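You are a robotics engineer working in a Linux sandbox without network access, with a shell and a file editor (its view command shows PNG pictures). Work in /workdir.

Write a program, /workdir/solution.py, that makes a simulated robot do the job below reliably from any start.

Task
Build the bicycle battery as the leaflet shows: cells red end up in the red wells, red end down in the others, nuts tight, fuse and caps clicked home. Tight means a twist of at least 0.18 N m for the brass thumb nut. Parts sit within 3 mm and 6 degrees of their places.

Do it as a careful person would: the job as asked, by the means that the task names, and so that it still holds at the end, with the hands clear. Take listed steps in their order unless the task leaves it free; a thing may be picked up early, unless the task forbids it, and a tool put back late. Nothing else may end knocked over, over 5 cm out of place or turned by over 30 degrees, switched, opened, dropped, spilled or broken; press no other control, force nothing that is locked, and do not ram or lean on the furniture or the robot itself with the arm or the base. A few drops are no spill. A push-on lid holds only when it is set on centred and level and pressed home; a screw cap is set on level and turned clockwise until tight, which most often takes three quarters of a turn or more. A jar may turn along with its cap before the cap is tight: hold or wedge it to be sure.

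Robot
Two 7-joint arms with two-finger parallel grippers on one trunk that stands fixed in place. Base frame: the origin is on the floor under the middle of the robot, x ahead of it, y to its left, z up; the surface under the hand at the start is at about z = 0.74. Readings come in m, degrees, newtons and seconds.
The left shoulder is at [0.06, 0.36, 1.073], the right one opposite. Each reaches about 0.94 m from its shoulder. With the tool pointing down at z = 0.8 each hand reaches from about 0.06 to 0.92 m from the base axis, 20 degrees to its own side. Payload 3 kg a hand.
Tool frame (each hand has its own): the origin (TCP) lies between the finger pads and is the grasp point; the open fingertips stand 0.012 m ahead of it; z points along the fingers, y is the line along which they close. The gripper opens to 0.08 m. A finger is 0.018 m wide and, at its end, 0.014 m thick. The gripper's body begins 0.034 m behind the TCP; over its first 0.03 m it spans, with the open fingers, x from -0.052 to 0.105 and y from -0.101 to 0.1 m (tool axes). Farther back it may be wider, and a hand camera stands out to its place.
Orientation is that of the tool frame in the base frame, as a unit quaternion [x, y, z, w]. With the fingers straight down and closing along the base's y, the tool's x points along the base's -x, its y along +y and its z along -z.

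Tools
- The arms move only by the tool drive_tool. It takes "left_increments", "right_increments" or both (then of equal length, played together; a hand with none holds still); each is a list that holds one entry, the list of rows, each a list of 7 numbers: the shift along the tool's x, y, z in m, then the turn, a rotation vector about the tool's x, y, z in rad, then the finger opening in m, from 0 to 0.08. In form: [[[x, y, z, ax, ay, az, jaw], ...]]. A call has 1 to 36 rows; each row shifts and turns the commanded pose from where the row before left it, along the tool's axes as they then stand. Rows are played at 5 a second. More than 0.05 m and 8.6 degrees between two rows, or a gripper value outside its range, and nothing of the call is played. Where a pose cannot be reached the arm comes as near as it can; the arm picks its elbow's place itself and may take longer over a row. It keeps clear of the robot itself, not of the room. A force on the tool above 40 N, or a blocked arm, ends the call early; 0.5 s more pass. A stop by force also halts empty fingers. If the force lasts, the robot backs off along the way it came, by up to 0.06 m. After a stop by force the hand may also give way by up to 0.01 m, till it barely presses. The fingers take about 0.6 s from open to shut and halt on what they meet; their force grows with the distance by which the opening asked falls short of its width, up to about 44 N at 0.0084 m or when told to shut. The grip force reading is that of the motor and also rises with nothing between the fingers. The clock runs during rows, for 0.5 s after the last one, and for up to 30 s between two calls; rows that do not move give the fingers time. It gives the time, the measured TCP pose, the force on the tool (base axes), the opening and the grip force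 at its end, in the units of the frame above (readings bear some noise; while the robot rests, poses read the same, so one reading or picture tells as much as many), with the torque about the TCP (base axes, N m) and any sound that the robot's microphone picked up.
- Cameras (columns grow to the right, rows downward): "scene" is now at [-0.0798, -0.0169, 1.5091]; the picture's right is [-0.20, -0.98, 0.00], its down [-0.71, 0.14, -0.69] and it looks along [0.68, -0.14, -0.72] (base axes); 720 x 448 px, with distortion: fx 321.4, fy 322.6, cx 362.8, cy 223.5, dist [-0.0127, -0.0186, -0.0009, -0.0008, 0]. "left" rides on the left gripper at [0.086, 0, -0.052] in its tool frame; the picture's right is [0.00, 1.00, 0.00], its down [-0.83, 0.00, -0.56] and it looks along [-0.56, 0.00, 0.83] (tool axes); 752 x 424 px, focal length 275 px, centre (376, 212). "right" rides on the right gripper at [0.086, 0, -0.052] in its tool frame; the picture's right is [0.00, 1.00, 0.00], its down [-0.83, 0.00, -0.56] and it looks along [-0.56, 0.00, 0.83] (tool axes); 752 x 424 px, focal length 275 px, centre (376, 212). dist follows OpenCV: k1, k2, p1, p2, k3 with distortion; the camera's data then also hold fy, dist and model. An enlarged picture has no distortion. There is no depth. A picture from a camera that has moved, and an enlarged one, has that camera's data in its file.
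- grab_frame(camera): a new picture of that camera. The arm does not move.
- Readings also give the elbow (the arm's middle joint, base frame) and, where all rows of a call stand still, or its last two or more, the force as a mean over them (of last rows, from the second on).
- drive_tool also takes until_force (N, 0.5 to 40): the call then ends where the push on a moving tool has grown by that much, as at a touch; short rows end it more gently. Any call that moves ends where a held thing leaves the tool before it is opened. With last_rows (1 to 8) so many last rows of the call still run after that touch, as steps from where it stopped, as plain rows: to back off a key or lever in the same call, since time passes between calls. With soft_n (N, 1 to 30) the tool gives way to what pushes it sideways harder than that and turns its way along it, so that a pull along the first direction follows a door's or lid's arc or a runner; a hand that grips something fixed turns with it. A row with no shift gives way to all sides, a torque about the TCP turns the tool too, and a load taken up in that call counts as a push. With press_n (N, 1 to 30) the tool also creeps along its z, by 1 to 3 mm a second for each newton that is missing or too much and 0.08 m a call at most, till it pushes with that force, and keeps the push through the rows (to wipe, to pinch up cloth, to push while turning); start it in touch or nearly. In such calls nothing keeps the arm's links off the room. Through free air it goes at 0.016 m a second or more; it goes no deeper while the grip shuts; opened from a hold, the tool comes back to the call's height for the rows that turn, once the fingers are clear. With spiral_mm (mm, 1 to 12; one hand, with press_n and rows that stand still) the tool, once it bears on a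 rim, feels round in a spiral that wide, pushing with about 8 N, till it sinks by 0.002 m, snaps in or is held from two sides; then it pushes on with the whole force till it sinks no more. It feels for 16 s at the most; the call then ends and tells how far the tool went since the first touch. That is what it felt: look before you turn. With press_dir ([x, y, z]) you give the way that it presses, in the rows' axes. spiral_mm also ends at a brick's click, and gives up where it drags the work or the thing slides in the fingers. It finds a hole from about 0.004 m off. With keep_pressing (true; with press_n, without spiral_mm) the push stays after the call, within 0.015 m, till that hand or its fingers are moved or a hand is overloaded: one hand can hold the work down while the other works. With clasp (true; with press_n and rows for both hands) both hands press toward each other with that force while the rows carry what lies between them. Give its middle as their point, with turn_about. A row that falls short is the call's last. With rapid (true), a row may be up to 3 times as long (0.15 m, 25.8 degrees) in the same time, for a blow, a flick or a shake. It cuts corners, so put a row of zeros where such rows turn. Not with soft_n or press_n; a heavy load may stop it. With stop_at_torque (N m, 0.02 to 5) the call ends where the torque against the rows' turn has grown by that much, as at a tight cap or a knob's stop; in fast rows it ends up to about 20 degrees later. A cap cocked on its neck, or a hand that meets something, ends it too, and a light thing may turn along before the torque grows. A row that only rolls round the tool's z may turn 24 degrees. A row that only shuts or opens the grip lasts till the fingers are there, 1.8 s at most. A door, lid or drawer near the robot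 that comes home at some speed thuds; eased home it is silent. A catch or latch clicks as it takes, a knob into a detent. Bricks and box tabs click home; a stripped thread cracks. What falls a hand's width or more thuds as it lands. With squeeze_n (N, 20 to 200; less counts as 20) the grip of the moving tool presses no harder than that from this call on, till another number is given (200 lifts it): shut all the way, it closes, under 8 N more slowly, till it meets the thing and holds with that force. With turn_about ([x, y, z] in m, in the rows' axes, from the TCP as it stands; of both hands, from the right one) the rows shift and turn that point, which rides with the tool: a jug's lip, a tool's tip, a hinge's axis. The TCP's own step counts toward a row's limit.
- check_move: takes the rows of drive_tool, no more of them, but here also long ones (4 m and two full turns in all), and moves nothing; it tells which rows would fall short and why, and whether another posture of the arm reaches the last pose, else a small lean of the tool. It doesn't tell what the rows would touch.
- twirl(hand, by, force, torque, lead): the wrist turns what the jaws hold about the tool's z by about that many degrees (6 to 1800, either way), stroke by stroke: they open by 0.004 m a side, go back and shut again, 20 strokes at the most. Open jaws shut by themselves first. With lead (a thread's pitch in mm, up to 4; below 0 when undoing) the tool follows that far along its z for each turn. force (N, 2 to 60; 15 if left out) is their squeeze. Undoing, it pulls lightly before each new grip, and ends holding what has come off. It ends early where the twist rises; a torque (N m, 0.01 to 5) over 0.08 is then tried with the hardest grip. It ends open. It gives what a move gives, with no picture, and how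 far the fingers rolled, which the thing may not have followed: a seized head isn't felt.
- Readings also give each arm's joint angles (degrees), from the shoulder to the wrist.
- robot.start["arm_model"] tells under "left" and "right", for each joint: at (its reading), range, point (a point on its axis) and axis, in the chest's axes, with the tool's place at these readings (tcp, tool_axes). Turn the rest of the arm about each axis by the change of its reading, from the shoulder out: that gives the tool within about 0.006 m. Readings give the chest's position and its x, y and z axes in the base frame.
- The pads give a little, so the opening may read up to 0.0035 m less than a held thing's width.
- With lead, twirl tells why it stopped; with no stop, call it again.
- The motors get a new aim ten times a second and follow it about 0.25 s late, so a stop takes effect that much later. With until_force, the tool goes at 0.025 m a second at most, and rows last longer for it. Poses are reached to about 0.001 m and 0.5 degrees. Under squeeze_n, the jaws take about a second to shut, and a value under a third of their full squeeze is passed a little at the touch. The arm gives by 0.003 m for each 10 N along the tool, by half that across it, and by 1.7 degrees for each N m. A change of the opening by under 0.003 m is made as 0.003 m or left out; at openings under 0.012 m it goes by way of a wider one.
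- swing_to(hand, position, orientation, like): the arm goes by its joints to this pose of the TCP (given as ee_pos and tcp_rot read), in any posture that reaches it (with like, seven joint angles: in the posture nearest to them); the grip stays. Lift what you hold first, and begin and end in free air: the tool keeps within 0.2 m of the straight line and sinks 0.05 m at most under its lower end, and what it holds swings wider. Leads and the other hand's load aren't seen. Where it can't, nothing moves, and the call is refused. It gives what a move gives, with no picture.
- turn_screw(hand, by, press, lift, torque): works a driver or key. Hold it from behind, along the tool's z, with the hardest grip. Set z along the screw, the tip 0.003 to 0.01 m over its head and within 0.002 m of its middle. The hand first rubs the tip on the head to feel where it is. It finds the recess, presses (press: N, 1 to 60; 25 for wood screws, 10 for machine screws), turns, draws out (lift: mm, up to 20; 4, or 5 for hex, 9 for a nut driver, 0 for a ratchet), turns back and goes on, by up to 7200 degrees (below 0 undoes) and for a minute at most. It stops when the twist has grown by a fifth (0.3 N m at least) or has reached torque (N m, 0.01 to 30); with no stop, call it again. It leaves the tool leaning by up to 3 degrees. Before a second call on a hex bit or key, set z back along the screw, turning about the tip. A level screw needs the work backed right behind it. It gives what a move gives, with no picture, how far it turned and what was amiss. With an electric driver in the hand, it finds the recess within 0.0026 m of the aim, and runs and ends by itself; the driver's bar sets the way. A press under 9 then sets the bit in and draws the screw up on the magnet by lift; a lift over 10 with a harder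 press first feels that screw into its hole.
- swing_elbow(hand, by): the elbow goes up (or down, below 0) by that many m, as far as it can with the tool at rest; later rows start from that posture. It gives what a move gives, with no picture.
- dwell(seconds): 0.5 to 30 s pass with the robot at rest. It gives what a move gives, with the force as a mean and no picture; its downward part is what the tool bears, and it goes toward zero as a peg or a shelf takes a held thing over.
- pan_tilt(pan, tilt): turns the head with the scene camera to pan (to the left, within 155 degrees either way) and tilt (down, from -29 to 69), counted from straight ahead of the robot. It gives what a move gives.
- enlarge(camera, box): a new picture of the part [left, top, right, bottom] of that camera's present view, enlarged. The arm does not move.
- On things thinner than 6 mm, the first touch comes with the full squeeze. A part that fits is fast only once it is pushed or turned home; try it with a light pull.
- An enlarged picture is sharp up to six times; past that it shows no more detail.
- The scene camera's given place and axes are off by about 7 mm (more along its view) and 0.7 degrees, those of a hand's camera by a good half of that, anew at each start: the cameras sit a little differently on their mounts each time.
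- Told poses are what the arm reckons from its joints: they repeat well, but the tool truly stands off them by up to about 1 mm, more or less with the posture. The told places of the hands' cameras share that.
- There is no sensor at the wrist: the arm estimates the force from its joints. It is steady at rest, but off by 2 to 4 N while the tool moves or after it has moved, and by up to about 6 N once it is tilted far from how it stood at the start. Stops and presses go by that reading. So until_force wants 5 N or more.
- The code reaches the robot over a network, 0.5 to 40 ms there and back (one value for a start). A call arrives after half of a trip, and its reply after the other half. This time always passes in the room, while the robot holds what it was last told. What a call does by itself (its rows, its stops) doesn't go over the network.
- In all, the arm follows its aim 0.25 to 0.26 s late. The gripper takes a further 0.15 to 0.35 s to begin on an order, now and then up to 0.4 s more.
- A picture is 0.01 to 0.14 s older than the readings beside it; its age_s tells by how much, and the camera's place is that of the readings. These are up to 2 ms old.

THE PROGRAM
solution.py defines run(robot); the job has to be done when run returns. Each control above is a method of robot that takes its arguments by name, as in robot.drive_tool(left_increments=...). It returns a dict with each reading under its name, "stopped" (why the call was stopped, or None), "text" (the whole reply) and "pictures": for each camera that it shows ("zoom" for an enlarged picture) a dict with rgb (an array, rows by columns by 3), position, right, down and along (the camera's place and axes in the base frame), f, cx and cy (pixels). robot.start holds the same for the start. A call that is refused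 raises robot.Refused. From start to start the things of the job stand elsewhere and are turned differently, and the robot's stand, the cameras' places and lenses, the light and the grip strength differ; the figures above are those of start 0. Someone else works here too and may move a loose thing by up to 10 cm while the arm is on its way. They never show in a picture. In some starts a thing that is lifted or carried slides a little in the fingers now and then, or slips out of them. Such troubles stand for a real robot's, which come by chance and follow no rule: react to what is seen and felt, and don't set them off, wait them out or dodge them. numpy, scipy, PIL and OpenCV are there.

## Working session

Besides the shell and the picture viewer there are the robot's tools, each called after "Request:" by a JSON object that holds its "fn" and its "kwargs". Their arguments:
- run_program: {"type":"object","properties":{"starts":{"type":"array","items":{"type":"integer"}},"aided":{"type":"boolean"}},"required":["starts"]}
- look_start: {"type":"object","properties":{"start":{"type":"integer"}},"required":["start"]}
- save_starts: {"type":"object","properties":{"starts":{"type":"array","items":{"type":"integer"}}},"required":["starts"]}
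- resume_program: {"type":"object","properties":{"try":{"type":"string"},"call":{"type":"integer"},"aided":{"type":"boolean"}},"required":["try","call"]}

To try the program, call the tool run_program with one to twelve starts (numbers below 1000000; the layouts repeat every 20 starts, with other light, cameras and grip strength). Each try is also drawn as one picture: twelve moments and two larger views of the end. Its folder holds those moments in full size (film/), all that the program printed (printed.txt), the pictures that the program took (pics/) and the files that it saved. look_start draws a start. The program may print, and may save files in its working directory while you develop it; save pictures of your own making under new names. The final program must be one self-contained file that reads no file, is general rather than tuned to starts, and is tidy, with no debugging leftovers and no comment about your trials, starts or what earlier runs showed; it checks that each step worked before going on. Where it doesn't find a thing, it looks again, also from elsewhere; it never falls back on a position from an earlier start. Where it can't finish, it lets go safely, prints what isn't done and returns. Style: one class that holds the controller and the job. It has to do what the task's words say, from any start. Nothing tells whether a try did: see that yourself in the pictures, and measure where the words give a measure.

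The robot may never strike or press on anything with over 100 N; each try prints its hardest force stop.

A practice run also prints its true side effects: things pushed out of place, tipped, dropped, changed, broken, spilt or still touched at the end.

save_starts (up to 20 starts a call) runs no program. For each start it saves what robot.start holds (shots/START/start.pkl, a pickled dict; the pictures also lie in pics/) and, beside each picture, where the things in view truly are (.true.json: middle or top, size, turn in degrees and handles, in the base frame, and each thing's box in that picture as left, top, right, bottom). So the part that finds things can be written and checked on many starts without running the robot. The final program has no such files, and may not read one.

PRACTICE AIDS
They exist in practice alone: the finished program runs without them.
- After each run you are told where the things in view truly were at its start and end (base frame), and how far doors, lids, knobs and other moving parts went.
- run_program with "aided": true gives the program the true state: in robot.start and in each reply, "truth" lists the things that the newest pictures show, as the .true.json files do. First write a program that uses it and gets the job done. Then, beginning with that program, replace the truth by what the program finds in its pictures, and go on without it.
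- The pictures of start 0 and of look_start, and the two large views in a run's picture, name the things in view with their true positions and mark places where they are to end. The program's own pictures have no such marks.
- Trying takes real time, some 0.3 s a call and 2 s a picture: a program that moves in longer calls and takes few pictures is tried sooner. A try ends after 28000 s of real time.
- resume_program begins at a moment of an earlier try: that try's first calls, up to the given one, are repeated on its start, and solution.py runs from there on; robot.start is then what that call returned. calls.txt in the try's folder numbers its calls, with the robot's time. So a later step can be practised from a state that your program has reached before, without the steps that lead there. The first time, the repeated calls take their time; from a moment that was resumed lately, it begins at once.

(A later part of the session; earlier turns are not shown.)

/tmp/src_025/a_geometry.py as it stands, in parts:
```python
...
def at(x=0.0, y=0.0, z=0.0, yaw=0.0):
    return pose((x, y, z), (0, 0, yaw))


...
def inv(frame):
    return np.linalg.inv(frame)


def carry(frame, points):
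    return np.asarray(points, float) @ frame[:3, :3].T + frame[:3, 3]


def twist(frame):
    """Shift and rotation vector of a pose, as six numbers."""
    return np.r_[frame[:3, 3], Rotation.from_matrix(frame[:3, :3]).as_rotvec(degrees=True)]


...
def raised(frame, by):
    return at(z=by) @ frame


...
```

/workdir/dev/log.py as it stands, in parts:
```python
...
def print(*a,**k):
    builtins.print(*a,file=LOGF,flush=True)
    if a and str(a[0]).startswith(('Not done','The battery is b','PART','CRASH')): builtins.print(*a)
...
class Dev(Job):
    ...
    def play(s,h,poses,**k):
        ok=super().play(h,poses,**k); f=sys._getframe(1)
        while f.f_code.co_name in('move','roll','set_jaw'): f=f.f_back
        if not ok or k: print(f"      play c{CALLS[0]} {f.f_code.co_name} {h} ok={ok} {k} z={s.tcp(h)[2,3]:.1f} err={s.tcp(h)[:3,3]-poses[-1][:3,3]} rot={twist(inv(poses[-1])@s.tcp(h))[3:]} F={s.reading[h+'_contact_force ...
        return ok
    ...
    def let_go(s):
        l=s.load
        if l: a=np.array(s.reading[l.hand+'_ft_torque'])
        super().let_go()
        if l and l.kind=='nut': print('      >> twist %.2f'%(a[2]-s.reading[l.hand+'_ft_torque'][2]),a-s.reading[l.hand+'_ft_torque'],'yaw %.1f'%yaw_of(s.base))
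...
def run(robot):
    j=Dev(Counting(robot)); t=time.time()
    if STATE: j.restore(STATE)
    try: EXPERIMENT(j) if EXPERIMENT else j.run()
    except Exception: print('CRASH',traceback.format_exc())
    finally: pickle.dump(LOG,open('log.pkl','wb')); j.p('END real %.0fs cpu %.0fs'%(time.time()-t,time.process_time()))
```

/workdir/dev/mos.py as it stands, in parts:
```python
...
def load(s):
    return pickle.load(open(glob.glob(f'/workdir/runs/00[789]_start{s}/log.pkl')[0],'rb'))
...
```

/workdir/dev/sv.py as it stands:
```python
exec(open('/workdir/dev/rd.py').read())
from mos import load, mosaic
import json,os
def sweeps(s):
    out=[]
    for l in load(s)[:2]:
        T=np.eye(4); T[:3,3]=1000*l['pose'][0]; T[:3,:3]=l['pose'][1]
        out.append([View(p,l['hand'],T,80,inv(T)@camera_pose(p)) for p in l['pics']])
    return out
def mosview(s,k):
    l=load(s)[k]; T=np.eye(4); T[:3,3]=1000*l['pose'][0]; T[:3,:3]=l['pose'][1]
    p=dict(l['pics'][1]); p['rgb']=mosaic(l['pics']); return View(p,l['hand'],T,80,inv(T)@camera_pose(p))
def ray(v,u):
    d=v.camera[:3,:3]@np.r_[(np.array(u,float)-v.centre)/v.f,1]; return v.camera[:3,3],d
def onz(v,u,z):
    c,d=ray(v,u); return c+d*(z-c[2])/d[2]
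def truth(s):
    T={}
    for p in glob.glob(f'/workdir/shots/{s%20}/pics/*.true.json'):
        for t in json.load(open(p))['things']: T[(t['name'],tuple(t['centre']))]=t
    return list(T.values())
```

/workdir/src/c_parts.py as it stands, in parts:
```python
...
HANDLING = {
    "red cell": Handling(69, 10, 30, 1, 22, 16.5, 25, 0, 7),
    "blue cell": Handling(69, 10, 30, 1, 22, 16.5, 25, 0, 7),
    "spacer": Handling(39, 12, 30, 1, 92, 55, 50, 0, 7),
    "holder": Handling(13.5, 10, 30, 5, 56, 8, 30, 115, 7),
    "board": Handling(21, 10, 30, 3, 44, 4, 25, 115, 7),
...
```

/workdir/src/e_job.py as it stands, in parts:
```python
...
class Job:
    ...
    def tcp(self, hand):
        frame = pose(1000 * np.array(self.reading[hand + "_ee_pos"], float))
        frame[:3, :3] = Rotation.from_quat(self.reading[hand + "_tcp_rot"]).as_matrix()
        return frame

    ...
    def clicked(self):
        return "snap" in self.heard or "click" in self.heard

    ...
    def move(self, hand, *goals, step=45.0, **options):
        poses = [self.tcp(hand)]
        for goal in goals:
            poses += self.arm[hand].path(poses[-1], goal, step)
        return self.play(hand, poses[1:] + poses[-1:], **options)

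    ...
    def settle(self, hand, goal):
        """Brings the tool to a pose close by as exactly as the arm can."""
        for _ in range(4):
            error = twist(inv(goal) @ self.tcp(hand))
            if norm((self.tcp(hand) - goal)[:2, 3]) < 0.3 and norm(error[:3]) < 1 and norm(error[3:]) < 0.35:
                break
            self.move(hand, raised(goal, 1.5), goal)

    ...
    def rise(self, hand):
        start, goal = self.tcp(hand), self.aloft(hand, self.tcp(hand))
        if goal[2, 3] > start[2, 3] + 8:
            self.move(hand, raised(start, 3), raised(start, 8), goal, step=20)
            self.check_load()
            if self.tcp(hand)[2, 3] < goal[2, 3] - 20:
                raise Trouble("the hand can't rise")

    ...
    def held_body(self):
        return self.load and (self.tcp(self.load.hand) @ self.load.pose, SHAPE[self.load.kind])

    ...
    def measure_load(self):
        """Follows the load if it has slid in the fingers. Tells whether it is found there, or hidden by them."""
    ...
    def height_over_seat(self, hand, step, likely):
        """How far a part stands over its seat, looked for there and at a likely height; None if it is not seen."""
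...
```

```bash
cd /workdir && cat src/c_survey.py; cat dev/log.py dev/ed.py dev/oj.py dev/lg.py dev/drop.py dev/drops.py dev/br
```

```text
# ------------------------------------------------------------------------------ finding the parts

CELL, MAP_CORNER, MAP_SIZE = 2.0, np.array([60.0, -760.0]), (540, 760)
PLACES = MAP_CORNER + CELL * np.mgrid[:MAP_SIZE[0], :MAP_SIZE[1]].transpose(1, 2, 0)


def in_bounds(points):
    """Whether points lie over the part of the table that is well away from the walls."""
    return (points[..., 0] < 910) & (np.abs(points[..., 1]) < 550)


def map_index(points):
    """The row and column of the table's map under each point."""
    index = np.round((points[..., :2] - MAP_CORNER) / CELL).astype(int)
    return tuple(np.moveaxis(np.clip(index, 0, np.array(MAP_SIZE) - 1), -1, 0))


class Thing:
    """A thing of the job, where it was last seen."""

    def __init__(self, kind, frame, spread=LEVEL, shape=None, quality=1.0):
        self.kind, self.pose, self.spread, self.quality = kind, frame, spread, quality
        self.shape = shape or SHAPE[kind]

    @property
    def middle(self):
        return corners(self.pose, self.shape[:1]).mean(0)

    @property
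    def shell(self):
        return carry(self.pose, outline(self.shape, np.zeros(3), 8)[0])

    @property
    def body(self):
        return self.pose, self.shape

    def is_like(self, other):
        """Whether the other is the same sort of part, in much the same place, along the same line."""
        return (self.kind.split()[-1] == other.kind.split()[-1] and norm(self.middle - other.middle) < 14
                and abs(self.pose[:3, 2] @ other.pose[:3, 2]) > 0.7)

    def locate(self, views, bodies=(), reach=4.0, around=0.0):
        """Fits the thing near its pose. Till it fits well, other slants and places around are tried."""
        slants = [(0, 0), (20, 0), (-20, 0), (0, 9), (0, -9)] if self.spread is ASKEW else [(0, 0)]
        shifts = [(0, 0, 0)] + (ring(around / 2, 0, 6) + ring(around, 0, 12) if around else [])
        best, top = Fit(self.pose, 0.0, 0), at(z=self.shape[0].high)
        for shift, slant in product(shifts, slants):
            if best.support < 0.8:
                guess = at(*shift) @ self.pose @ top @ pose(turn=(*slant, 0)) @ inv(top)
                best = best_of([best, fit(views, self.shape, guess, self.spread, reach, bodies)])
        return best

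    def inspect(self, views, bodies, reach, around):
        """Locates the thing; where that goes much better if it lies askew, it is taken to do so."""
        found = self.locate(views, bodies, reach, around)
        if found.support < 0.75 and self.spread is not ASKEW:
            askew = Thing(self.kind, found.pose, ASKEW).locate(views, bodies, reach, around / 2)
            if askew.support > found.support + 0.15:
                found, self.spread = askew, ASKEW
        return found


def fit_mount(views, base):
    """Corrects the mount in views of the base from several sides. Gives the base's fit in the worst of them."""
    seen = [base.locate([view], around=14) for view in views]
    rows = np.vstack([np.c_[np.eye(2), -view.tcp[:2, :2], one.pose[:2, 3]] * one.support ** 3
                      for view, one in zip(views, seen)])
    x, y, *shift = np.linalg.lstsq(rows[:, :4], rows[:, 4], rcond=None)[0]
    for view in views:
        view.mount = at(*shift) @ view.mount
    frame = at(x, y, TABLE, yaw_of(best_of(seen).pose))
    for reach in (5, 2):
        frame = fit(views, base.shape, at(*frame[:2, 3], TABLE, yaw_of(frame)), (10, 10, 0.05, 0.05, 0.05, 3), reach,
                    mount_spread=(4, 4, 5, 0.5, 0.5, 0.5)).pose
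    return Fit(frame, min(fit([view], base.shape, frame, [0.01] * 6, 0).support for view in views), 0)


def has_its_colour(kind, frame, view):
    """Tells a plate from what lies under it, a fuse from wood, and a standing cell's ends apart."""
    if kind in ("holder", "board"):
        hue, saturation, _ = view.colour(carry(frame, grid((-78, -66, 66, 78), (-18, -10, 10, 18), [10])))
        return saturation > 0.25 and abs(wrap(hue - (30 if kind == "holder" else 140))) < 45
    if kind == "fuse":
        hue, saturation, _ = view.colour(carry(frame, grid(range(-6, 7, 3), [0], (12, 15, 17))))
        return hue + 20 * saturation > 50
    if "cell" in kind and not 30 < tilt_of(frame) < 150:
        upright = tilt_of(frame) < 90
        hue, saturation, _ = view.colour(carry(frame, ring(9.5, 69.5 if upright else 0.5, 24)))
        return (abs(wrap(hue)) < 35 and saturation > 0.12) == ((kind == "red cell") == upright)
    return True


class TopView:
    """The colours in a wide picture and its enlarged parts, laid out as a map of the table."""

    def __init__(self, views):
        self.views, self.labels, self.layers = views, [], {}
        wide = views[0]
        some = wide.rgb[::4, ::4].reshape(-1, 3)
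        green = some[some[:, 1] > np.maximum(some[:, 0], some[:, 2]) + 3]
        gain = TABLE_COLOUR / np.median(green, 0) if len(green) > 100 else 1.0
        for view in views:
            pixels = np.mgrid[4:view.rgb.shape[0]:8, 4:view.rgb.shape[1]:8][::-1].transpose(1, 2, 0)
            same = sample(wide.rgb, (pixels - view.centre) * wide.f / view.f + wide.centre)
            exposure = np.median(same) / max(np.median(sample(view.rgb, pixels)), 1)
            self.labels.append(self.label(view.rgb * np.float32(gain * exposure)))
        self.remove([(wide.tcp, fingers(wide.jaw))])
        green = cv2.morphologyEx(self.shows(TABLE, "table"), cv2.MORPH_OPEN, np.ones((7, 7)))
        patches = [p for p in cv2.findContours(green, cv2.RETR_EXTERNAL, cv2.CHAIN_APPROX_SIMPLE)[0]
                   if cv2.contourArea(p) > 1000]
        self.table = np.zeros(MAP_SIZE, np.uint8)
        if patches:
            cv2.fillConvexPoly(self.table, cv2.convexHull(np.vstack(patches)), 1)

    @staticmethod
    def label(rgb):
        """For each pixel a bit for each of the COLOURS that it has. Blue comes in thin rings and is widened."""
        hsv = cv2.cvtColor(cv2.GaussianBlur(rgb, (3, 3), 0.7) / 255, cv2.COLOR_RGB2HSV)
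        hsv[..., 0] = (hsv[..., 0] + 60) % 360 - 60
        labels = np.zeros(rgb.shape[:2], np.uint16)
        for bit, (name, limits) in enumerate(COLOURS.items()):
            shown = cv2.inRange(hsv, limits[::2], limits[1::2])
            if name not in ("table", "green", "dark"):
                shown[labels & 1 > 0] = 0
            if name == "blue":
                shown = cv2.dilate(shown, np.ones((3, 3)))
            labels[shown > 0] |= 1 << bit
        return labels

    def remove(self, bodies):
        """Takes bodies out of the map, so that nothing else is found in their place."""
        solids = [(frame, p) for frame, shape in bodies for p in shape if p.high > p.low]
        for (view, labels), (frame, p) in product(zip(self.views, self.labels), solids):
            wider = p._replace(half_x=p.half_x + 2, half_y=p.half_y + 2)
            pixels = view.project(carry(frame, outline([wider], np.zeros(3), 6)[0]))
            cv2.fillConvexPoly(labels, cv2.convexHull(np.clip(pixels, -9999, 9999).astype(np.int32)), 0)
        self.layers = {}

    def shows(self, z, colours):
        """The map of where things at this height have one of the colours."""
        z = 2 * round(z / 2)
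        if z not in self.layers:
            self.layers[z] = np.zeros(MAP_SIZE, np.uint16)
            plane = np.array([[0, CELL, MAP_CORNER[0]], [CELL, 0, MAP_CORNER[1]], [0, 0, z], [0, 0, 1]])
            for view, labels in zip(self.views, self.labels):
                lens = np.array([[view.f, 0, view.centre[0]], [0, view.f, view.centre[1]], [0, 0, 1]])
                cv2.warpPerspective(labels, lens @ inv(view.camera)[:3] @ plane, MAP_SIZE[::-1], self.layers[z],
                                    cv2.INTER_NEAREST | cv2.WARP_INVERSE_MAP, cv2.BORDER_TRANSPARENT)
        bits = sum(1 << bit for bit, name in enumerate(COLOURS) if name in colours.split())
        return (self.layers[z] & bits > 0).astype(np.uint8)

    def matches(self, look, within):
        """The poses within an area in which the colours suit a look, the best first, each with its score."""
        groups = [(colours, carry(look.rest, spots)) for colours, spots in look.spots.items()]
        pad = int(max(np.linalg.norm(spots[:, :2], axis=1).max() for _, spots in groups) / CELL) + 2
        maps = [[np.pad(self.shows(TABLE + z, colours), pad) for z in spots[:, 2]] for colours, spots in groups]
        best, turns = np.zeros(MAP_SIZE, np.float32), np.zeros(MAP_SIZE, np.float32)
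        for yaw in look.yaws:
            score = np.float32(self.table & within & (look is LEAFLET or in_bounds(PLACES)))
            for (colours, spots), shown in zip(groups, maps):
                places = np.round(carry(at(yaw=yaw), spots)[:, :2] / CELL).astype(int) + pad
                share = np.float32(1 / len(spots)) * sum(
                    one[i:i + MAP_SIZE[0], j:j + MAP_SIZE[1]] for one, (i, j) in zip(shown, places))
                score *= 1 - share if colours.startswith("no") else share
            score = cv2.GaussianBlur(score, (3, 3), 0.5)
            turns[score > best] = yaw
            best = np.maximum(best, score)
        while best.max() > 0.2:
            i, j = np.unravel_index(best.argmax(), MAP_SIZE)
            yield float(best[i, j]), at(*PLACES[i, j], TABLE, turns[i, j]) @ look.rest
            cv2.circle(best, (int(j), int(i)), max(6, pad // 2), 0, -1)

    def find(self, look, most, shape=None, within=True):
        """Things that may be there in this look, rated by colours, edges and how steeply they are seen."""
        for score, guess in islice(self.matches(look, within), most + 3):
            thing = Thing(look.kind, guess, look.spread, shape)
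            found = thing.locate(self.views[1:] or self.views, reach=0.7 * look.spread[0])
            if found.count < 20 or not self.views[0].inside(self.views[0].project(thing.middle)):
                found = thing.locate(self.views[:1], reach=0.7 * look.spread[0])
            thing.pose = found.pose
            sight = self.views[0].camera[:3, 3] - thing.middle
            thing.quality = look.weight * math.sqrt(score * sight[2] / norm(sight)) * found.support
            yield thing


def choose(seen, wanted, trust, others=()):
    """The likeliest of the things seen, apart from each other, up to the wanted number of each kind."""
    chosen = []
    for thing in sorted(seen, key=lambda t: -t.quality * trust(t)):
        if (thing.quality * trust(thing) > 0.42 and wanted[thing.kind] > 0
                and all(norm((t.middle - thing.middle)[:2]) > 18 for t in [*chosen, *others])):
            chosen.append(thing)
            wanted[thing.kind] -= 1
    return chosen


def find_things(tops, looks, wanted, trust, shape=None):
    """Finds the wanted things that have these looks, and takes them out of the pictures."""
    chosen = choose([thing for look in looks if wanted[look.kind] > 0 for top in tops
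                     for thing in top.find(look, wanted[look.kind], shape)], wanted, trust)
    for top in tops:
        top.remove([thing.body for thing in chosen])
    return chosen


def find_strays(tops, kind, ground):
    """Parts of a kind that may lie askew, or on other things whose heights are given."""
    for level in range(2, 120, 14):
        within = cv2.dilate(np.uint8(ground > TABLE + level - 13), np.ones((9, 9)))
        for look, top in product(sum(LOOKS, []), tops):
            if look.kind == kind and within.any():
                yield from top.find(look._replace(rest=raised(look.rest, level), spread=ASKEW), 0, within=within)


class Terrain:
    """How high things stand over each place of the table."""

    def __init__(self, bodies, wood, lowest_wood):
        self.height, self.widened = np.full(MAP_SIZE, TABLE, np.float32), {}
        self.wood, self.lowest_wood = wood, lowest_wood
        for frame, shape in bodies:
            rows, columns = map_index(corners(frame, shape))
            cells = np.mgrid[rows.min():rows.max() + 1, columns.min():columns.max() + 1].reshape(2, -1)
            feet = np.c_[PLACES[tuple(cells)], np.full(cells.shape[1], TABLE)]
            tops = TABLE + 400 * cut(frame, shape, feet, feet + (0, 0, 400))
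            self.height[tuple(cells)] = np.maximum(self.height[tuple(cells)], tops)

    def bears(self, thing):
        """Whether a thing could rest here: its middle is not inside anything, and it doesn't float."""
        return (self.height[map_index(thing.middle)] < thing.middle[2] + 3
                and self.lift([at(z=-10)], thing.shell, 5)[0] > 0)

    def lift(self, frames, points, margin):
        """For each frame, how far it must rise for its points to be over all that is within the margin."""
        if margin not in self.widened:
            size = 2 * round(margin / CELL) + 1
            disc = cv2.getStructuringElement(cv2.MORPH_ELLIPSE, (size, size))
            wood = np.float32(self.wood * (WOOD_TOP if margin > 2 else self.lowest_wood))
            self.widened[margin] = cv2.dilate(np.maximum(self.height, wood), disc)
        frames = np.array(frames)
        points = points @ frames[:, :3, :3].transpose(0, 2, 1) + frames[:, None, :3, 3]
        return np.maximum((self.widened[margin][map_index(points)] - points[..., 2]).max(1), 0)




import pickle, sys, time, traceback, builtins
LOGF=open('log.txt','w')
def print(*a,**k):
    builtins.print(*a,file=LOGF,flush=True)
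    if a and str(a[0]).startswith(('Not done','The battery is b','PART','CRASH')): builtins.print(*a)
np.set_printoptions(precision=2, suppress=True, linewidth=220)
LENS = np.array([[0, -0.8290, -0.5592, 86], [1, 0, 0, 0], [0, -0.5592, 0.8290, -52], [0, 0, 0, 1]])
LOG={'views':[],'fits':[],'states':[]}; CALLS=[0]; QUIET=[False]
_fit=fit
def fit(views,shape,guess,spread,reach,bodies=(),axes=np.eye(4),mount_spread=None):
    r=_fit(views,shape,guess,spread,reach,bodies,axes,mount_spread)
    if not QUIET[0]:
        f=sys._getframe(1)
        while f.f_code.co_name in('locate','best_of','<listcomp>','<genexpr>') or f.f_code.co_name=='fit_mount': f=f.f_back
        LOG['fits'].append(dict(tag=f.f_code.co_name,views=[v.n for v in views],shape=[tuple(p) for p in shape],guess=guess,pose=r.pose,support=r.support,count=r.count,spread=tuple(spread),reach=reach,axes=axes,mount=views[0].mount,bodies=[(a,[tuple(p) for p in b]) for a,b in bodies]))
        d=twist(inv(guess)@r.pose)
        print(f"      fit#{len(LOG['fits'])-1} {f.f_code.co_name} v{views[-1].n} s={r.support:.2f} n={r.count} d={r.pose[:3,3]-guess[:3,3]} r={d[3:]}")
    return r
class Counting:
    def __init__(s,r): s.r=r; s.start=r.start; s.Refused=r.Refused; CALLS[0]=CALL0
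    def __getattr__(s,n):
        def call(**k):
            CALLS[0]+=1
            try: return getattr(s.r,n)(**k)
            except s.Refused as e: print('   REFUSED',n,e); raise
        return call
KEEP=('mount','calibrated','out','base','wood','free','jaw')
class Dev(Job):
    def p(s,*a): print(f"[{s.reading['time_s']:.0f}s c{CALLS[0]}]",*a)
    def picture(s,hand,window=None):
        v=super().picture(hand,window); v.n=len(LOG['views']); d=dict(v.__dict__)
        d['rgb']=cv2.imencode('.jpg',v.rgb.astype(np.uint8),[cv2.IMWRITE_JPEG_QUALITY,96,cv2.IMWRITE_JPEG_SAMPLING_FACTOR,cv2.IMWRITE_JPEG_SAMPLING_FACTOR_444])[1]; d['call']=CALLS[0]; d['tag']=sys._getframe(2).f_code.co_name
        LOG['views'].append(d); return v
    def note(s,reply):
        super().note(reply)
        t=[l for l in reply['text'].split('\n') if l and not l.startswith(('left_','right_','chest','head','time_s','right joints','left joints','stopped in row'))]
        if t: print('      >>',[l[:200] for l in t])
    def play(s,h,poses,**k):
        ok=super().play(h,poses,**k); f=sys._getframe(1)
        while f.f_code.co_name in('move','roll','set_jaw'): f=f.f_back
        if not ok or k: print(f"      play c{CALLS[0]} {f.f_code.co_name} {h} ok={ok} {k} z={s.tcp(h)[2,3]:.1f} err={s.tcp(h)[:3,3]-poses[-1][:3,3]} rot={twist(inv(poses[-1])@s.tcp(h))[3:]} F={s.reading[h+'_contact_force']} T={s.reading[h+'_ft_torque']} jaw={s.opening(h):.1f}/{s.reading[h+'_gripper_force']:.0f}N {str(s.reading['stopped'])[:90]}")
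        return ok
    def swing(s,h,g):
        q=s.reading[h+'_joint angles']; super().swing(h,g); s.p('   swing',h,q,'->',s.reading[h+'_joint angles'])
    def identify(s):
        QUIET[0]=True; t=time.process_time()
        try: m=super().identify()
        finally: QUIET[0]=False
        s.p(f'identify {time.process_time()-t:.0f}s missing',dict(+m),'base',None if s.base is None else (s.base[:2,3],round(yaw_of(s.base),1)))
        print('      '+' '.join(f"{t.kind[:3]}{t.quality*100:.0f}({t.middle[0]:.0f},{t.middle[1]:.0f})" for t in s.things)); s.snap('identify'); return m
    def calibrate(s):
        super().calibrate(); s.p('calibrated',{h:np.r_[m[:3,3],twist(inv(LENS)@m)[3:]] for h,m in s.mount.items()}); s.snap('calibrated')
    def grasp(s,h,thing,grip):
        s.p('GRASP',thing.kind,h,'at',thing.middle,'tilt %.0f slant %.0f'%(tilt_of(thing.pose),slant_of(s.tcp(h))),'grip',twist(grip.tool)[:3],'q',np.round(s.reading[h+'_joint angles'])); super().grasp(h,thing,grip)
    def insert(s,way,step):
        s.p('INSERT',step[0],step[1][:2,3],'cost %.1f lift %.1f slant %.0f'%(way.cost,way.lift,slant_of(way.tool)),'held',(s.load.pose@at(z=HANDLING[step[0]].height))[:3,3]); super().insert(way,step)
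    def let_go(s):
        l=s.load
        if l: a=np.array(s.reading[l.hand+'_ft_torque'])
        super().let_go()
        if l and l.kind=='nut': print('      >> twist %.2f'%(a[2]-s.reading[l.hand+'_ft_torque'][2]),a-s.reading[l.hand+'_ft_torque'],'yaw %.1f'%yaw_of(s.base))
    def nudge(s,thing):
        s.snap('nudge'); s.p('NUDGE',thing.kind,thing.middle); r=super().nudge(thing); s.p('   nudged',r); return r
    def take(s):
        if any(t.spread is ASKEW for t in s.loose()) and 'holder'!=s.todo[0][0]!='board': s.p('STRAYS',[(round(t.quality,2),t.middle.round().tolist(),round(tilt_of(t.pose))) for t in s.loose() if t.spread is ASKEW]); s.snap('stray')
        super().take()
    def set_down(s,*a):
        s.p('SET DOWN',s.load.kind); super().set_down(*a); s.snap('set down')
    def confirm(s,h,step):
        super().confirm(h,step); s.p('DONE',step[0],len(s.built),'base',s.base[:2,3],round(yaw_of(s.base),1)); s.snap('done '+step[0])
    def snap(s,tag):
        st={k:getattr(s,k) for k in KEEP}; st.update(things=[(t.kind,t.pose,t.spread is ASKEW) for t in s.things],built=[[x is b for x in STEPS].index(True) for b in s.built],load=s.load and tuple(s.load))
        import zlib
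        LOG['states'].append((CALLS[0],tag,zlib.compress(pickle.dumps(st))))
    def restore(s,blob):
        import zlib,base64
        st=pickle.loads(zlib.decompress(base64.b64decode(blob)))
        for k in KEEP: setattr(s,k,st[k])
        s.things=[Thing(k,p,ASKEW if a else LEVEL) for k,p,a in st['things']]; s.built=[STEPS[i] for i in st['built']]; s.todo=[x for i,x in enumerate(STEPS) if i not in st['built']]
        s.load=st['load'] and Load(*st['load'])
        if abs(s.mount['left'][0,3])<20: s.mount={h:LENS@m for h,m in s.mount.items()}; s.calibrated=False
        first=[True]; survey=s.survey
        def skip():
            if first[0] and (s.loose() or s.load) and not RESURVEY: first[0]=False; s.mapped=True
            else: survey()
        s.survey=skip
TRIES=8; CALL0=0; STATE=None; RESURVEY=False; EXPERIMENT=None
def run(robot):
    j=Dev(Counting(robot)); t=time.time()
    if STATE: j.restore(STATE)
    try: EXPERIMENT(j) if EXPERIMENT else j.run()
    except Exception: print('CRASH',traceback.format_exc())
    finally: pickle.dump(LOG,open('log.pkl','wb')); j.p('END real %.0fs cpu %.0fs'%(time.time()-t,time.process_time()))
def sub(p,a,b):
    s=open(p).read(); assert s.count(a)==1,(p,a,s.count(a)); open(p,'w').write(s.replace(a,b))
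def meth(name,new,p='/workdir/src/e_job.py'):
    """replace a whole method"""
    import re
    s=open(p).read(); m=re.search(r'^    def '+name+r'\(.*?(?=^    def |^    # ---|^    @|^\S|\Z)',s,re.S|re.M); assert m,name
    tail=m.group(0)[len(m.group(0).rstrip('\n')):]
    open(p,'w').write(s[:m.start()]+(new.strip('\n')+tail if new else '')+s[m.end():])
G='/workdir/src/a_geometry.py'; V='/workdir/src/b_view.py'; S='/workdir/src/c_survey.py'; P='/workdir/src/c_parts.py'; J='/workdir/src/e_job.py'; A='/workdir/src/d_arm.py'
import sys; sys.argv=['x']; exec(open('/workdir/dev/lg.py').read())
import time
def job(run,call=None,nsweeps=2):
    R=Run(run); c,tag,blob=[s for s in R.states if call is None or s[0]==call][-1]; st=pickle.loads(zlib.decompress(blob))
    j=Job.__new__(Job); j.__dict__.update({k:v for k,v in st.items() if k not in('things','built','load')})
    j.things=[Thing(k,p,ASKEW if a else LEVEL) for k,p,a in st['things']]; j.built=[STEPS[i] for i in st['built']]; j.todo=[x for i,x in enumerate(STEPS) if i not in st['built']]
    j.load=st['load'] and Load(*st['load']); j.balked=[]; j.doubts=[]
    start=pickle.load(open('/workdir/shots/0/start.pkl','rb')); j.arm={h:Arm(start['arm_model'][h],pose(1000*np.array(start['chest position']))) for h in HANDS}
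    N=5 if int(run[:3])<26 else 7
    ns=[n for n,v in enumerate(R.views) if v['call']<=c and v['tag'] in('run','skip','EXPERIMENT')][-N*nsweeps:]
    j.sweeps=[[R.view(n,j.mount[R.views[n]['hand']]) for n in ns[i:i+N]] for i in range(0,len(ns),N)]
    return j
def show(j): print(' '.join(f"{t.kind[:3]}{t.quality*100:.0f}({t.middle[0]:.0f},{t.middle[1]:.0f},{t.middle[2]:.0f},t{tilt_of(t.pose):.0f})" for t in j.things))
def front(j,kind): j.todo=[x for x in j.todo if x[0]==kind]+[x for x in j.todo if x[0]!=kind]
def plan(j,thing):
    t=time.time(); front(j,thing.kind); onward=j.seat_costs(); holds=grips(thing.kind)
    picks=list(j.ways_at(thing.pose,holds,j.terrain(thing),'take').items()); relay=not any(k in onward for k,_ in picks)
    if relay: j.relays(onward)
    tot=[w.cost+onward.get(k,np.inf) for k,w in picks]
    if not picks: return 'NO PICK'
    k,w=picks[np.argmin(tot)]
    return f"{len(picks)} picks, best {min(tot):.0f} {k} slant {slant_of(w.tool):.0f} lift {w.lift:.1f} {'relay' if relay else ''} {time.time()-t:.0f}s"
def labelim(top,i):
    pal={'table':(0,90,0),'green':(0,255,0),'dark':(30,30,30),'red':(255,0,0),'orange':(255,140,0),'wood':(140,90,40),'brass':None,'yellow':(255,255,0),'blue':(0,120,255),'white':(255,255,255),'grey':(140,140,140)}
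    L=top.labels[i]; im=np.full(L.shape+(3,),(90,0,90),np.uint8)
    for n in ['grey','table','dark','green','red','wood','orange','blue','white','yellow']:
        im[L>>list(COLOURS).index(n)&1>0]=pal[n]
    return im
def crops(j,p,r=40,size=240):
    out=[]
    for views in j.sweeps:
        top=TopView(views)
        for i,v in list(enumerate(views))[1:]:
            u=v.project(np.array(p,float))
            if v.inside(u,10):
                h=r*v.f/norm(v.camera[:3,3]-p); M=np.array([[size/2/h,0,size/2-u[0]*size/2/h],[0,size/2/h,size/2-u[1]*size/2/h]])
                out+=[cv2.warpAffine(u8(v),M,(size,size),flags=cv2.INTER_CUBIC),cv2.warpAffine(labelim(top,i),M,(size,size),flags=cv2.INTER_NEAREST)]
    return out
def tmap(j,c,r=200,marks=()):
    T=j.terrain(); h=np.maximum(T.height,j.wood*WOOD_TOP)-TABLE
    im=cv2.applyColorMap(np.uint8(np.clip(np.sqrt(np.maximum(h,0))*20,0,255)),cv2.COLORMAP_TURBO)[...,::-1].copy(); im[(h<=0)&~j.free]=90
    for m in marks: i,k=map_index(np.array(m,float)); cv2.circle(im,(int(k),int(i)),2,(255,255,255),-1)
    i,k=map_index(np.array(c,float)); n=r//2; im=np.pad(im,((n,n),(n,n),(0,0)))[i:i+2*n,k:k+2*n][::-1,::-1]
    return cv2.resize(im,(380,380),interpolation=cv2.INTER_NEAREST)
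exec(open('/workdir/dev/sv.py').read())
import zlib,base64
class Run:
    def __init__(s,run):
        s.dir=glob.glob(f'/workdir/runs/{run}*')[0]; L=pickle.load(open(s.dir+'/log.pkl','rb')); s.views,s.fits,s.states=L['views'],L['fits'],L['states']
        for f in s.fits: f['shape']=[Prism(*p) for p in f['shape']]; f['bodies']=[(a,[Prism(*p) for p in b]) for a,b in f['bodies']]
    def view(s,n,mount=None):
        d=dict(s.views[n]); d['rgb']=cv2.imdecode(d['rgb'],1); v=mkview(d)
        if mount is not None: v.mount=mount
        if 'told' in d: v.mount=inv(v.tcp)@d['told']@v.mount
        return v
    def fv(s,k): return [s.view(n,s.fits[k]['mount']) for n in s.fits[k]['views']]
    def draw(s,k):
        f=s.fits[k]; v=s.fv(k)[-1]; im=u8(v); _,px,n=v.edges(f['pose'],f['shape'],f['bodies'])
        if len(px):
            off,ok=v.step_near(px,n,3)
            for u,g in zip(px,ok&(abs(off)<1.5)): cv2.circle(im,tuple(np.round(u*16).astype(int)),18,(0,255,255) if g else (255,0,255),-1,cv2.LINE_AA,4)
        return im
    def show(s,items,cols=2,scale=1):
        mont([u8(s.view(int(k[1:]))) if str(k)[0]=='v' else s.draw(int(k)) for k in items],'/workdir/v/a.png',cols=cols,scale=scale,labels=[k if str(k)[0]=='v' else f"#{k} {s.fits[int(k)]['tag']} {s.fits[int(k)]['support']:.2f}" for k in items])
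    def state(s,call): return [b for c,t,b in s.states if c==call][-1]
if __name__=='__main__' and len(sys.argv)>2 and sys.argv[0].endswith('lg.py'):
    R=Run(sys.argv[1])
    if sys.argv[2]=='state': open('/tmp/state.py','w').write('\nSTATE=%r\nCALL0=%s\n'%(base64.b64encode(R.state(int(sys.argv[3]))),sys.argv[3]))
    else: it=sys.argv[2:]; R.show(it,2 if len(it)<=6 else 3,1 if len(it)<=6 else .68)

RNG=np.random.default_rng(int(time.time()))
_play=Dev.play
def dplay(s,h,poses,**k):
    n=getattr(s,'drop',None)
    if n is not None and s.holds(h) and not k and s.jaw[h]==0:
        if len(poses)<=n+1: s.drop-=len(poses)-1
        else:
            s.drop=None; poses=poses[:n+3]
            moves=[twist(inv(a)@b) for a,b in zip([s.tcp(h),*poses],poses)]
            rows=[[*map(float,m[:3]/1000),*map(math.radians,m[3:]),0 if i<n else min(s.load.width+7,80)/1000] for i,m in enumerate(moves)]
            s.note(s.robot.drive_tool(**{h+'_increments':[rows[:36]]})); s.note(s.robot.dwell(seconds=1))
            s.p('DROPPED',s.load.kind,'near',poses[min(n,len(poses)-1)][:3,3]); s.load=None; raise Trouble('it slipped (test)')
    return _play(s,h,poses,**k)
Dev.play=dplay
_pic=Dev.picture
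def tpic(s,hand,window=None):
    return _pic(s,hand,window)
class Stop(Exception): pass
PLAN=['red cell','red cell','blue cell','spacer','spacer','holder','board','fuse','cover','nut','nut','cap','cap']
def EXPERIMENT(j):
    dropped=set(); adv,gr,cf=j.advance,j.grasp,j.confirm
    def front():
        if len(j.built)==len(PLAN): raise Stop
        kind=PLAN[len(j.built)]; j.todo=[x for x in j.todo if x[0]==kind]+[x for x in j.todo if x[0]!=kind]
    def confirm(h,step): j.drop=None; cf(h,step); front()
    def grasp(h,thing,grip):
        if len(j.built) not in dropped: dropped.add(len(j.built)); j.drop=int(RNG.integers(4,14))
        gr(h,thing,grip)
    j.confirm,j.grasp=confirm,grasp; front()
    try: j.run()
    except Stop: print('PART DONE')
#!/bin/bash
# brief log: one line per step
python3 - "$@" <<'P'
import sys,re,glob
for f in sorted(glob.glob(f'/workdir/runs/{sys.argv[1]}*/log.txt') or glob.glob(f'/workdir/runs/{sys.argv[1]}*/printed.txt')):
    print('==',f); line=''
    for l in open(f):
        l=l.rstrip()
        m=re.match(r'\s+fit#(\d+) (\w+) v\d+ s=([\d.]+) n=(\d+) d=\[(.*?)\] r=\[(.*?)\]',l)
        if m:
            d=[float(x) for x in m[5].split()]
            if m[2]=='inspect':
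                k=re.search(r' I(\d+):(\d+)(x\d+)?$',line); v=round(float(m[3])*100)
                if k: line=line[:k.start()]+(f" I{m[1]}:{v}" if v>int(k[2]) else f" I{k[1]}:{k[2]}")+f"x{int((k[3] or 'x1')[1:])+1}"
                else: line+=f" I{m[1]}:{v}"
                continue
            line+=f" {m[2][0].upper()}{m[1]}:{float(m[3])*100:.0f}"+(f"(z{d[2]:.1f})" if m[2][0]=='h' else f"({max(map(abs,d)):.1f})"); continue
        if l.startswith('      play'):
            if 'ok=False' in l: line+=' STOP['+l.split()[1]+' '+re.search(r'z=[\d.]+',l)[0]+(' '+re.search(r'\d+ N',l)[0] if 'limit' in l else '')+']'
            continue
        if 'stops so far' in l and 'heard' not in l: continue
        if l.startswith('      >>'): line+=' '+l.strip()[3:70]; continue
        if 'GRASP' in l: m=re.search(r'GRASP (.*?) (left|right).*tilt (\d+) slant (\d+)',l); line+=f" <{m[2][0]} sl{m[4]}>"; continue
        if 'INSERT' in l: line+=' <in '+re.search(r'lift \S+',l)[0][5:]+'>'; continue
        if 'swing' in l: line+=' SWING'; continue
        if 'DONE' in l: print(l.split(' base')[0],line); line=''; continue
        if l.startswith('      ') and '(' in l and len(sys.argv)<3: continue
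        if line: print('   ',line); line=''
        print(l[:200])
P
```

```bash
cd /workdir && ls runs | tail -25; for s in 111 112 115 116 117 119 120 122; do echo == $s; awk '/GRASP fuse/{p=1} p{print} /DONE fuse/{exit}' runs/028_start$s/log.txt | grep -E "GRASP|INSERT|play c[0-9]+ (push_in|press)|heard|DONE|fuse:|SET" | cut -c1-210 | head -14; done
```

```text
025_start83
025_start86
025_start88
025_start92
026_start103
026_start104
026_start105
026_start106
026_start107
026_start108
026_start109
026_start110
027_start108
028_start111
028_start112
028_start113
028_start114
028_start115
028_start116
028_start117
028_start118
028_start119
028_start120
028_start121
028_start122
== 111
[741s c438] GRASP fuse right at [606.28 -70.12 761.69] tilt 2 slant 2 grip [ 0.  0. 20.] q [ 25.  39.   3. 111.  -8.  29.  55.]
[745s c441] INSERT fuse [0. 0.] cost 0.2 lift 0.0 slant 0 held [0.1  0.   1.61]
      >> ['heard: snap']
      play c452 push_in right ok=False {'until_force': 18} z=849.3 err=[ 0.79 -0.31 15.39] rot=[-0.14  0.18 -0.18] F=[2.0, 0.3, -1.9] T=[-0.07, -0.03, 0.06] jaw=18.1/32N stopped in row 14 (right hand): the forc
[762s c455] DONE fuse 15 base [ 734.02 -114.58] 96.3
== 112
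[609s c379] GRASP fuse left at [ 368.51 -213.85  743.26] tilt 90 slant 0 grip [ 0.   0.  12.8] q [ 27.  55.  38.  98. -47.  44.  28.]
[613s c382] SET DOWN fuse
[653s c395] GRASP fuse right at [496.03 144.92 742.57] tilt 90 slant 45 grip [ 0.    0.   17.89] q [ 55.  56.   5.  83. -54.  67. -44.]
[657s c398] INSERT fuse [0. 0.] cost 6.9 lift 3.6 slant 45 held [-10.21   0.14   7.27]
      play c408 push_in right ok=False {'until_force': 18} z=848.3 err=[ 0.88 -0.13 19.  ] rot=[-0.22 -0.37 -0.26] F=[0.0, 2.1, 3.6] T=[-0.39, -0.37, 0.29] jaw=17.9/36N stopped in row 8 (right hand): the force 
      >> ['heard: snap']
      play c415 press right ok=False {'until_force': 24} z=860.1 err=[ 0.73 -0.1  23.7 ] rot=[-0.36  0.01 -0.18] F=[-0.5, 0.3, 1.1] T=[-0.01, -0.06, 0.02] jaw=0.0/28N stopped in row 26 (right hand): the force o
[689s c417] DONE fuse 15 base [ 585.46 -130.91] 49.3
== 115
[669s c427] GRASP fuse right at [488.43 -28.06 760.08] tilt 2 slant 2 grip [ 0.  0. 20.] q [ 30.  31.   7. 126. -13.  24. -30.]
[673s c430] INSERT fuse [0. 0.] cost 1.0 lift 0.0 slant 0 held [-0.63 -0.    2.82]
      play c438 push_in right ok=False {'until_force': 18} z=851.7 err=[ 0.57  0.27 17.54] rot=[-0.01 -0.06 -0.15] F=[0.1, 1.0, 0.4] T=[-0.01, 0.15, -0.01] jaw=4.3/38N stopped in row 11 (right hand): the force 
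      >> ['heard: snap']
      play c442 push_in right ok=False {'until_force': 18} z=850.8 err=[ 0.47  0.57 16.64] rot=[ 0.18  0.25 -0.15] F=[1.4, 0.3, -0.1] T=[0.0, 0.03, -0.09] jaw=4.3/38N stopped in row 7 (right hand): the force on
[692s c445] DONE fuse 15 base [673.43  44.99] 153.5
== 116
[552s c351] GRASP fuse right at [ 426.36 -139.59  743.15] tilt 90 slant 45 grip [ 0.    0.   17.89] q [  10.   29.   30.  144. -106.   54.  -19.]
[556s c354] INSERT fuse [0. 0.] cost 6.1 lift 3.9 slant 45 held [-10.4    0.28   7.23]
      play c361 push_in right ok=False {'until_force': 18} z=847.7 err=[ 0.12  0.37 18.59] rot=[ 0.12 -0.08  0.52] F=[-0.3, 0.9, -0.3] T=[0.12, 0.02, 0.06] jaw=18.0/27N stopped in row 10 (right hand): the force
      >> ['heard: snap']
      play c368 press right ok=False {'until_force': 24} z=859.5 err=[ 3.57 -0.33 23.1 ] rot=[-0.38 -0.55 -0.12] F=[-0.4, 1.8, 3.7] T=[-0.2, 0.08, 0.01] jaw=0.0/21N stopped in row 29 (right hand): the force on 
[585s c370] DONE fuse 15 base [667.63   7.42] -97.8
== 117
[614s c369] GRASP fuse right at [ 541.1  -236.9   742.59] tilt 90 slant 0 grip [ 0.   0.  12.8] q [ -6.  31.  16. 134. -27.  18.  10.]
[617s c372] SET DOWN fuse
[655s c385] GRASP fuse left at [439.68 202.56 742.21] tilt 90 slant 45 grip [ 0.    0.   17.89] q [-20.  29.  29. 144.  82.  31.  16.]
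[659s c388] INSERT fuse [0. 0.] cost 6.1 lift 3.7 slant 45 held [-10.55   0.13   7.65]
      play c398 push_in left ok=False {'until_force': 18} z=847.4 err=[ 0.13 -0.63 18.07] rot=[-0.03 -0.28  0.25] F=[0.7, 3.7, 2.6] T=[-0.08, -0.05, 0.21] jaw=17.7/37N stopped in row 9 (left hand): the force on
      >> ['heard: snap']
      play c407 press left ok=False {'until_force': 24} z=859.3 err=[ 0.27 -0.75 22.9 ] rot=[-0.26 -0.22 -0.05] F=[0.6, 0.1, 2.0] T=[0.05, 0.18, 0.06] jaw=0.0/29N stopped in row 29 (left hand): the force on the
[695s c409] DONE fuse 15 base [652.06 -77.72] -9.1
== 119
[622s c391] GRASP fuse right at [470.09 -30.08 742.23] tilt 90 slant 20 grip [ 0.  0. 10.] q [ 41.  33.  -6. 128. -74.   9. 108.]
[626s c394] SET DOWN fuse
[665s c408] GRASP fuse left at [384.94 264.73 742.45] tilt 90 slant 45 grip [ 0.    0.   17.89] q [  5.  30.   7. 133.   5.  62.   7.]
[669s c411] INSERT fuse [0. 0.] cost 7.6 lift 4.3 slant 45 held [-10.74   0.07   7.13]
      play c421 push_in left ok=False {'until_force': 18} z=849.3 err=[ 1.43 -0.3  20.5 ] rot=[-0.2   0.1  -0.23] F=[0.9, -0.2, 1.6] T=[0.06, -0.25, 0.02] jaw=18.0/29N stopped in row 8 (left hand): the force on
      >> ['heard: snap']
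      play c428 press left ok=False {'until_force': 24} z=859.0 err=[-0.07 -7.52 22.6 ] rot=[ 0.57 -0.47  0.16] F=[-0.6, -1.3, 3.4] T=[0.12, -0.18, -0.07] jaw=0.0/23N stopped in row 29 (left hand): the force on
[706s c430] DONE fuse 15 base [549.4  -13.47] 88.5
== 120
[583s c355] GRASP fuse right at [ 550.3  -278.85  742.3 ] tilt 90 slant 20 grip [ 0.  0. 10.] q [ -25.   40.   42.  134.   71.  -17. -101.]
[587s c358] SET DOWN fuse
[626s c370] GRASP fuse left at [488.07 246.92 742.46] tilt 90 slant 45 grip [ 0.    0.   17.89] q [-16.  41.  22. 116.   8.  66.  25.]
[630s c373] INSERT fuse [0. 0.] cost 5.4 lift 3.7 slant 44 held [-10.62   0.11   7.61]
      play c383 push_in left ok=False {'until_force': 18} z=850.2 err=[ 0.4  -0.64 20.81] rot=[ 0.1  -0.23  0.09] F=[-2.2, -0.2, -0.1] T=[0.05, -0.03, -0.06] jaw=18.4/28N stopped in row 9 (left hand): the force
      play c395 press right ok=False {'until_force': 24} z=864.7 err=[ 4.01 -3.23 28.3 ] rot=[-0.53 -0.51  0.39] F=[2.5, 0.9, 0.9] T=[-0.16, 0.29, 0.01] jaw=0.0/22N stopped in row 25 (right hand): the force on 
      play c400 press right ok=False {'until_force': 30} z=864.5 err=[ 1.28 -0.1  28.1 ] rot=[ 0.1  -0.13 -0.31] F=[3.4, 0.2, 3.6] T=[-0.19, 0.3, 0.02] jaw=0.0/22N stopped in row 27 (right hand): the force on t
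      play c405 press right ok=False {'until_force': 35} z=864.1 err=[ 4.16 -1.57 27.7 ] rot=[-0.14 -1.02  0.22] F=[2.2, -1.7, 4.5] T=[-0.12, 0.23, -0.01] jaw=0.0/22N stopped in row 29 (right hand): the force o
      play c410 press right ok=False {'until_force': 38} z=863.7 err=[ 5.77 -1.26 27.3 ] rot=[ 0.24 -0.84  0.03] F=[0.0, -2.1, 5.0] T=[-0.04, 0.23, 0.0] jaw=2.7/0N stopped in row 32 (right hand): the force on t
fuse: it doesn't go down
      play c439 press right ok=False {'until_force': 24} z=862.4 err=[ 3.29  0.01 26.  ] rot=[ 0.05 -0.47  0.4 ] F=[0.1, 1.2, 0.9] T=[-0.28, 0.02, 0.0] jaw=0.0/22N stopped in row 27 (right hand): the force on t
      >> ['heard: snap', 'stops so far: 1, the hardest at 41 N']
      play c444 press right ok=False {'until_force': 30} z=860.2 err=[ 3.39 -0.2  23.8 ] rot=[ 0.17 -0.48 -0.1 ] F=[3.0, 0.7, 0.2] T=[-0.1, 0.29, 0.04] jaw=0.0/22N stopped in row 29 (right hand): the force on t
[751s c446] DONE fuse 15 base [ 638.79 -196.26] -105.2
== 122
[610s c378] GRASP fuse left at [ 461.67 -166.69  743.14] tilt 90 slant 20 grip [ 0.  0. 10.] q [ 32.  54.  30.  92. -56.  56. -47.]
[614s c381] SET DOWN fuse
[654s c394] GRASP fuse right at [406.62 110.93 742.81] tilt 90 slant 45 grip [ 0.    0.   17.89] q [ 46.  61.  22.  74. -37.  93. -12.]
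[658s c397] INSERT fuse [0. 0.] cost 8.0 lift 4.0 slant 45 held [-10.71   0.23   7.24]
      >> ['heard: snap']
      play c407 push_in right ok=False {'until_force': 18} z=844.7 err=[ 1.04 -0.56 15.75] rot=[-0.12 -0.27  0.21] F=[-0.8, -0.5, 2.1] T=[0.17, -0.39, -0.19] jaw=18.2/24N stopped in row 11 (right hand): the for
[679s c410] DONE fuse 15 base [ 550.24 -151.18] -72.1
```

```bash
cd /workdir && python3 dev/lg.py 028_start120 state 363 && cat > /tmp/x.py <<'E'
class Stop(Exception): pass
def EXPERIMENT(j):
    def push_in(way):
        hand=j.load.hand; h=HANDLING['fuse']
        def rep(tag):
            j.measure_load(); part=j.held_body()[0]
            print('   **',tag,'part in seat frame',twist(inv(way.frame)@part),'tool off',carry(inv(way.frame),j.tcp(hand)[:3,3])-carry(inv(way.frame),way.tool[:3,3]))
        for dx,dy,force in ((0,0,9),(1.5,0,9),(-1.5,0,9),(0,2,9),(0,-2.5,9),(2.2,1,9),(1.2,0,22)):
            tool=way.frame@at(dx,dy)@inv(j.load.pose)
            j.move(hand,raised(j.tcp(hand),max(0,tool[2,3]+h.entry+3-j.tcp(hand)[2,3])),step=5)
            j.settle(hand,raised(tool,h.entry+1))
            rep(f'before {dx} {dy}')
            t=j.reading['time_s']
            j.play(hand,[j.tcp(hand)]*2,spiral_mm=3,press_n=force,press_dir=(-j.tcp(hand)[2,:3]).tolist())
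            print('   took',j.reading['time_s']-t); rep('after')
            if j.clicked(): break
        j.let_go(); print('   after let go',carry(inv(way.frame),j.tcp(hand)[:3,3])-carry(inv(way.frame),way.tool[:3,3]),j.reading[hand+'_contact_force'])
        j.rise(hand); print(j.height_over_seat(hand,j.todo[0],3)); raise Stop
    j.push_in=push_in
    try: j.run()
    except Stop: print('PART DONE')
E
./mk dev/log.py /tmp/state.py /tmp/x.py
```

```text
(no output)
```

Request:
{"fn": "resume_program", "kwargs": {"try": "028_start120", "call": 363, "aided": true}}

```text
start 120: the program ran to its end; ended at 803 s after 76 calls; force stops 0; side effects: none; picture: runs/029_start120/film.png
truly, at the start (base frame, m): battery base middle [0.638, -0.197, 0.801], turned -105.0 degrees; lithium cell middle [0.685, 0.04, 0.78], turned -105.0 degrees; lithium cell middle [0.721, 0.173, 0.78], turned -105.0 degrees; lithium cell middle [0.746, 0.071, 0.78], turned -105.0 degrees; lithium cell middle [0.709, 0.129, 0.78], turned -105.0 degrees; lithium cell middle [0.734, 0.027, 0.78], turned -105.0 degrees; lithium cell middle [0.769, 0.16, 0.78], turned -105.0 degrees; lithium cell middle [0.697, 0.084, 0.78], turned -105.0 degrees; lithium cell middle [0.722, -0.017, 0.78], turned -105.0 degrees; lithium cell middle [0.757, 0.116, 0.78], turned -105.0 degrees; lithium cell middle [0.673, -0.004, 0.78], turned -105.0 degrees; cell holder middle [0.473, -0.425, 0.759], turned -13.0 degrees; contact board middle [0.593, -0.453, 0.765], turned -104.0 degrees; battery cover middle [0.766, -0.216, 0.797], turned 70.0 degrees; spacer tube middle [0.599, 0.143, 0.758], turned -121.0 degrees; spacer tube middle [0.449, -0.153, 0.758], turned -1.0 degrees
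truly, at the end (base frame, m): battery base middle [0.64, -0.199, 0.801], turned -105.0 degrees; lithium cell middle [0.628, -0.196, 0.783], turned -120.0 degrees; lithium cell middle [0.621, -0.22, 0.783], turned -45.0 degrees; lithium cell middle [0.641, -0.148, 0.783], turned 18.0 degrees; lithium cell middle [0.634, -0.172, 0.783], turned -90.0 degrees; lithium cell middle [0.615, -0.244, 0.783], turned 165.0 degrees; cell holder middle [0.64, -0.199, 0.812], turned 76.0 degrees; contact board middle [0.64, -0.2, 0.826], turned -105.0 degrees; battery cover middle [0.766, -0.216, 0.797], turned 70.0 degrees; spacer tube middle [0.621, -0.271, 0.788], turned -107.0 degrees; blade fuse middle [0.639, -0.2, 0.84], turned 75.0 degrees; brass thumb nut middle [0.457, 0.054, 0.746], turned -89.0 degrees; brass thumb nut middle [0.533, 0.045, 0.746], turned -81.0 degrees; socket cap middle [0.54, -0.05, 0.747], turned 79.0 degrees; socket cap middle [0.555, -0.103, 0.747], turned 38.0 degrees; fuse block middle [0.51, -0.22, 0.747], turned -90.0 degrees
PART DONE
```

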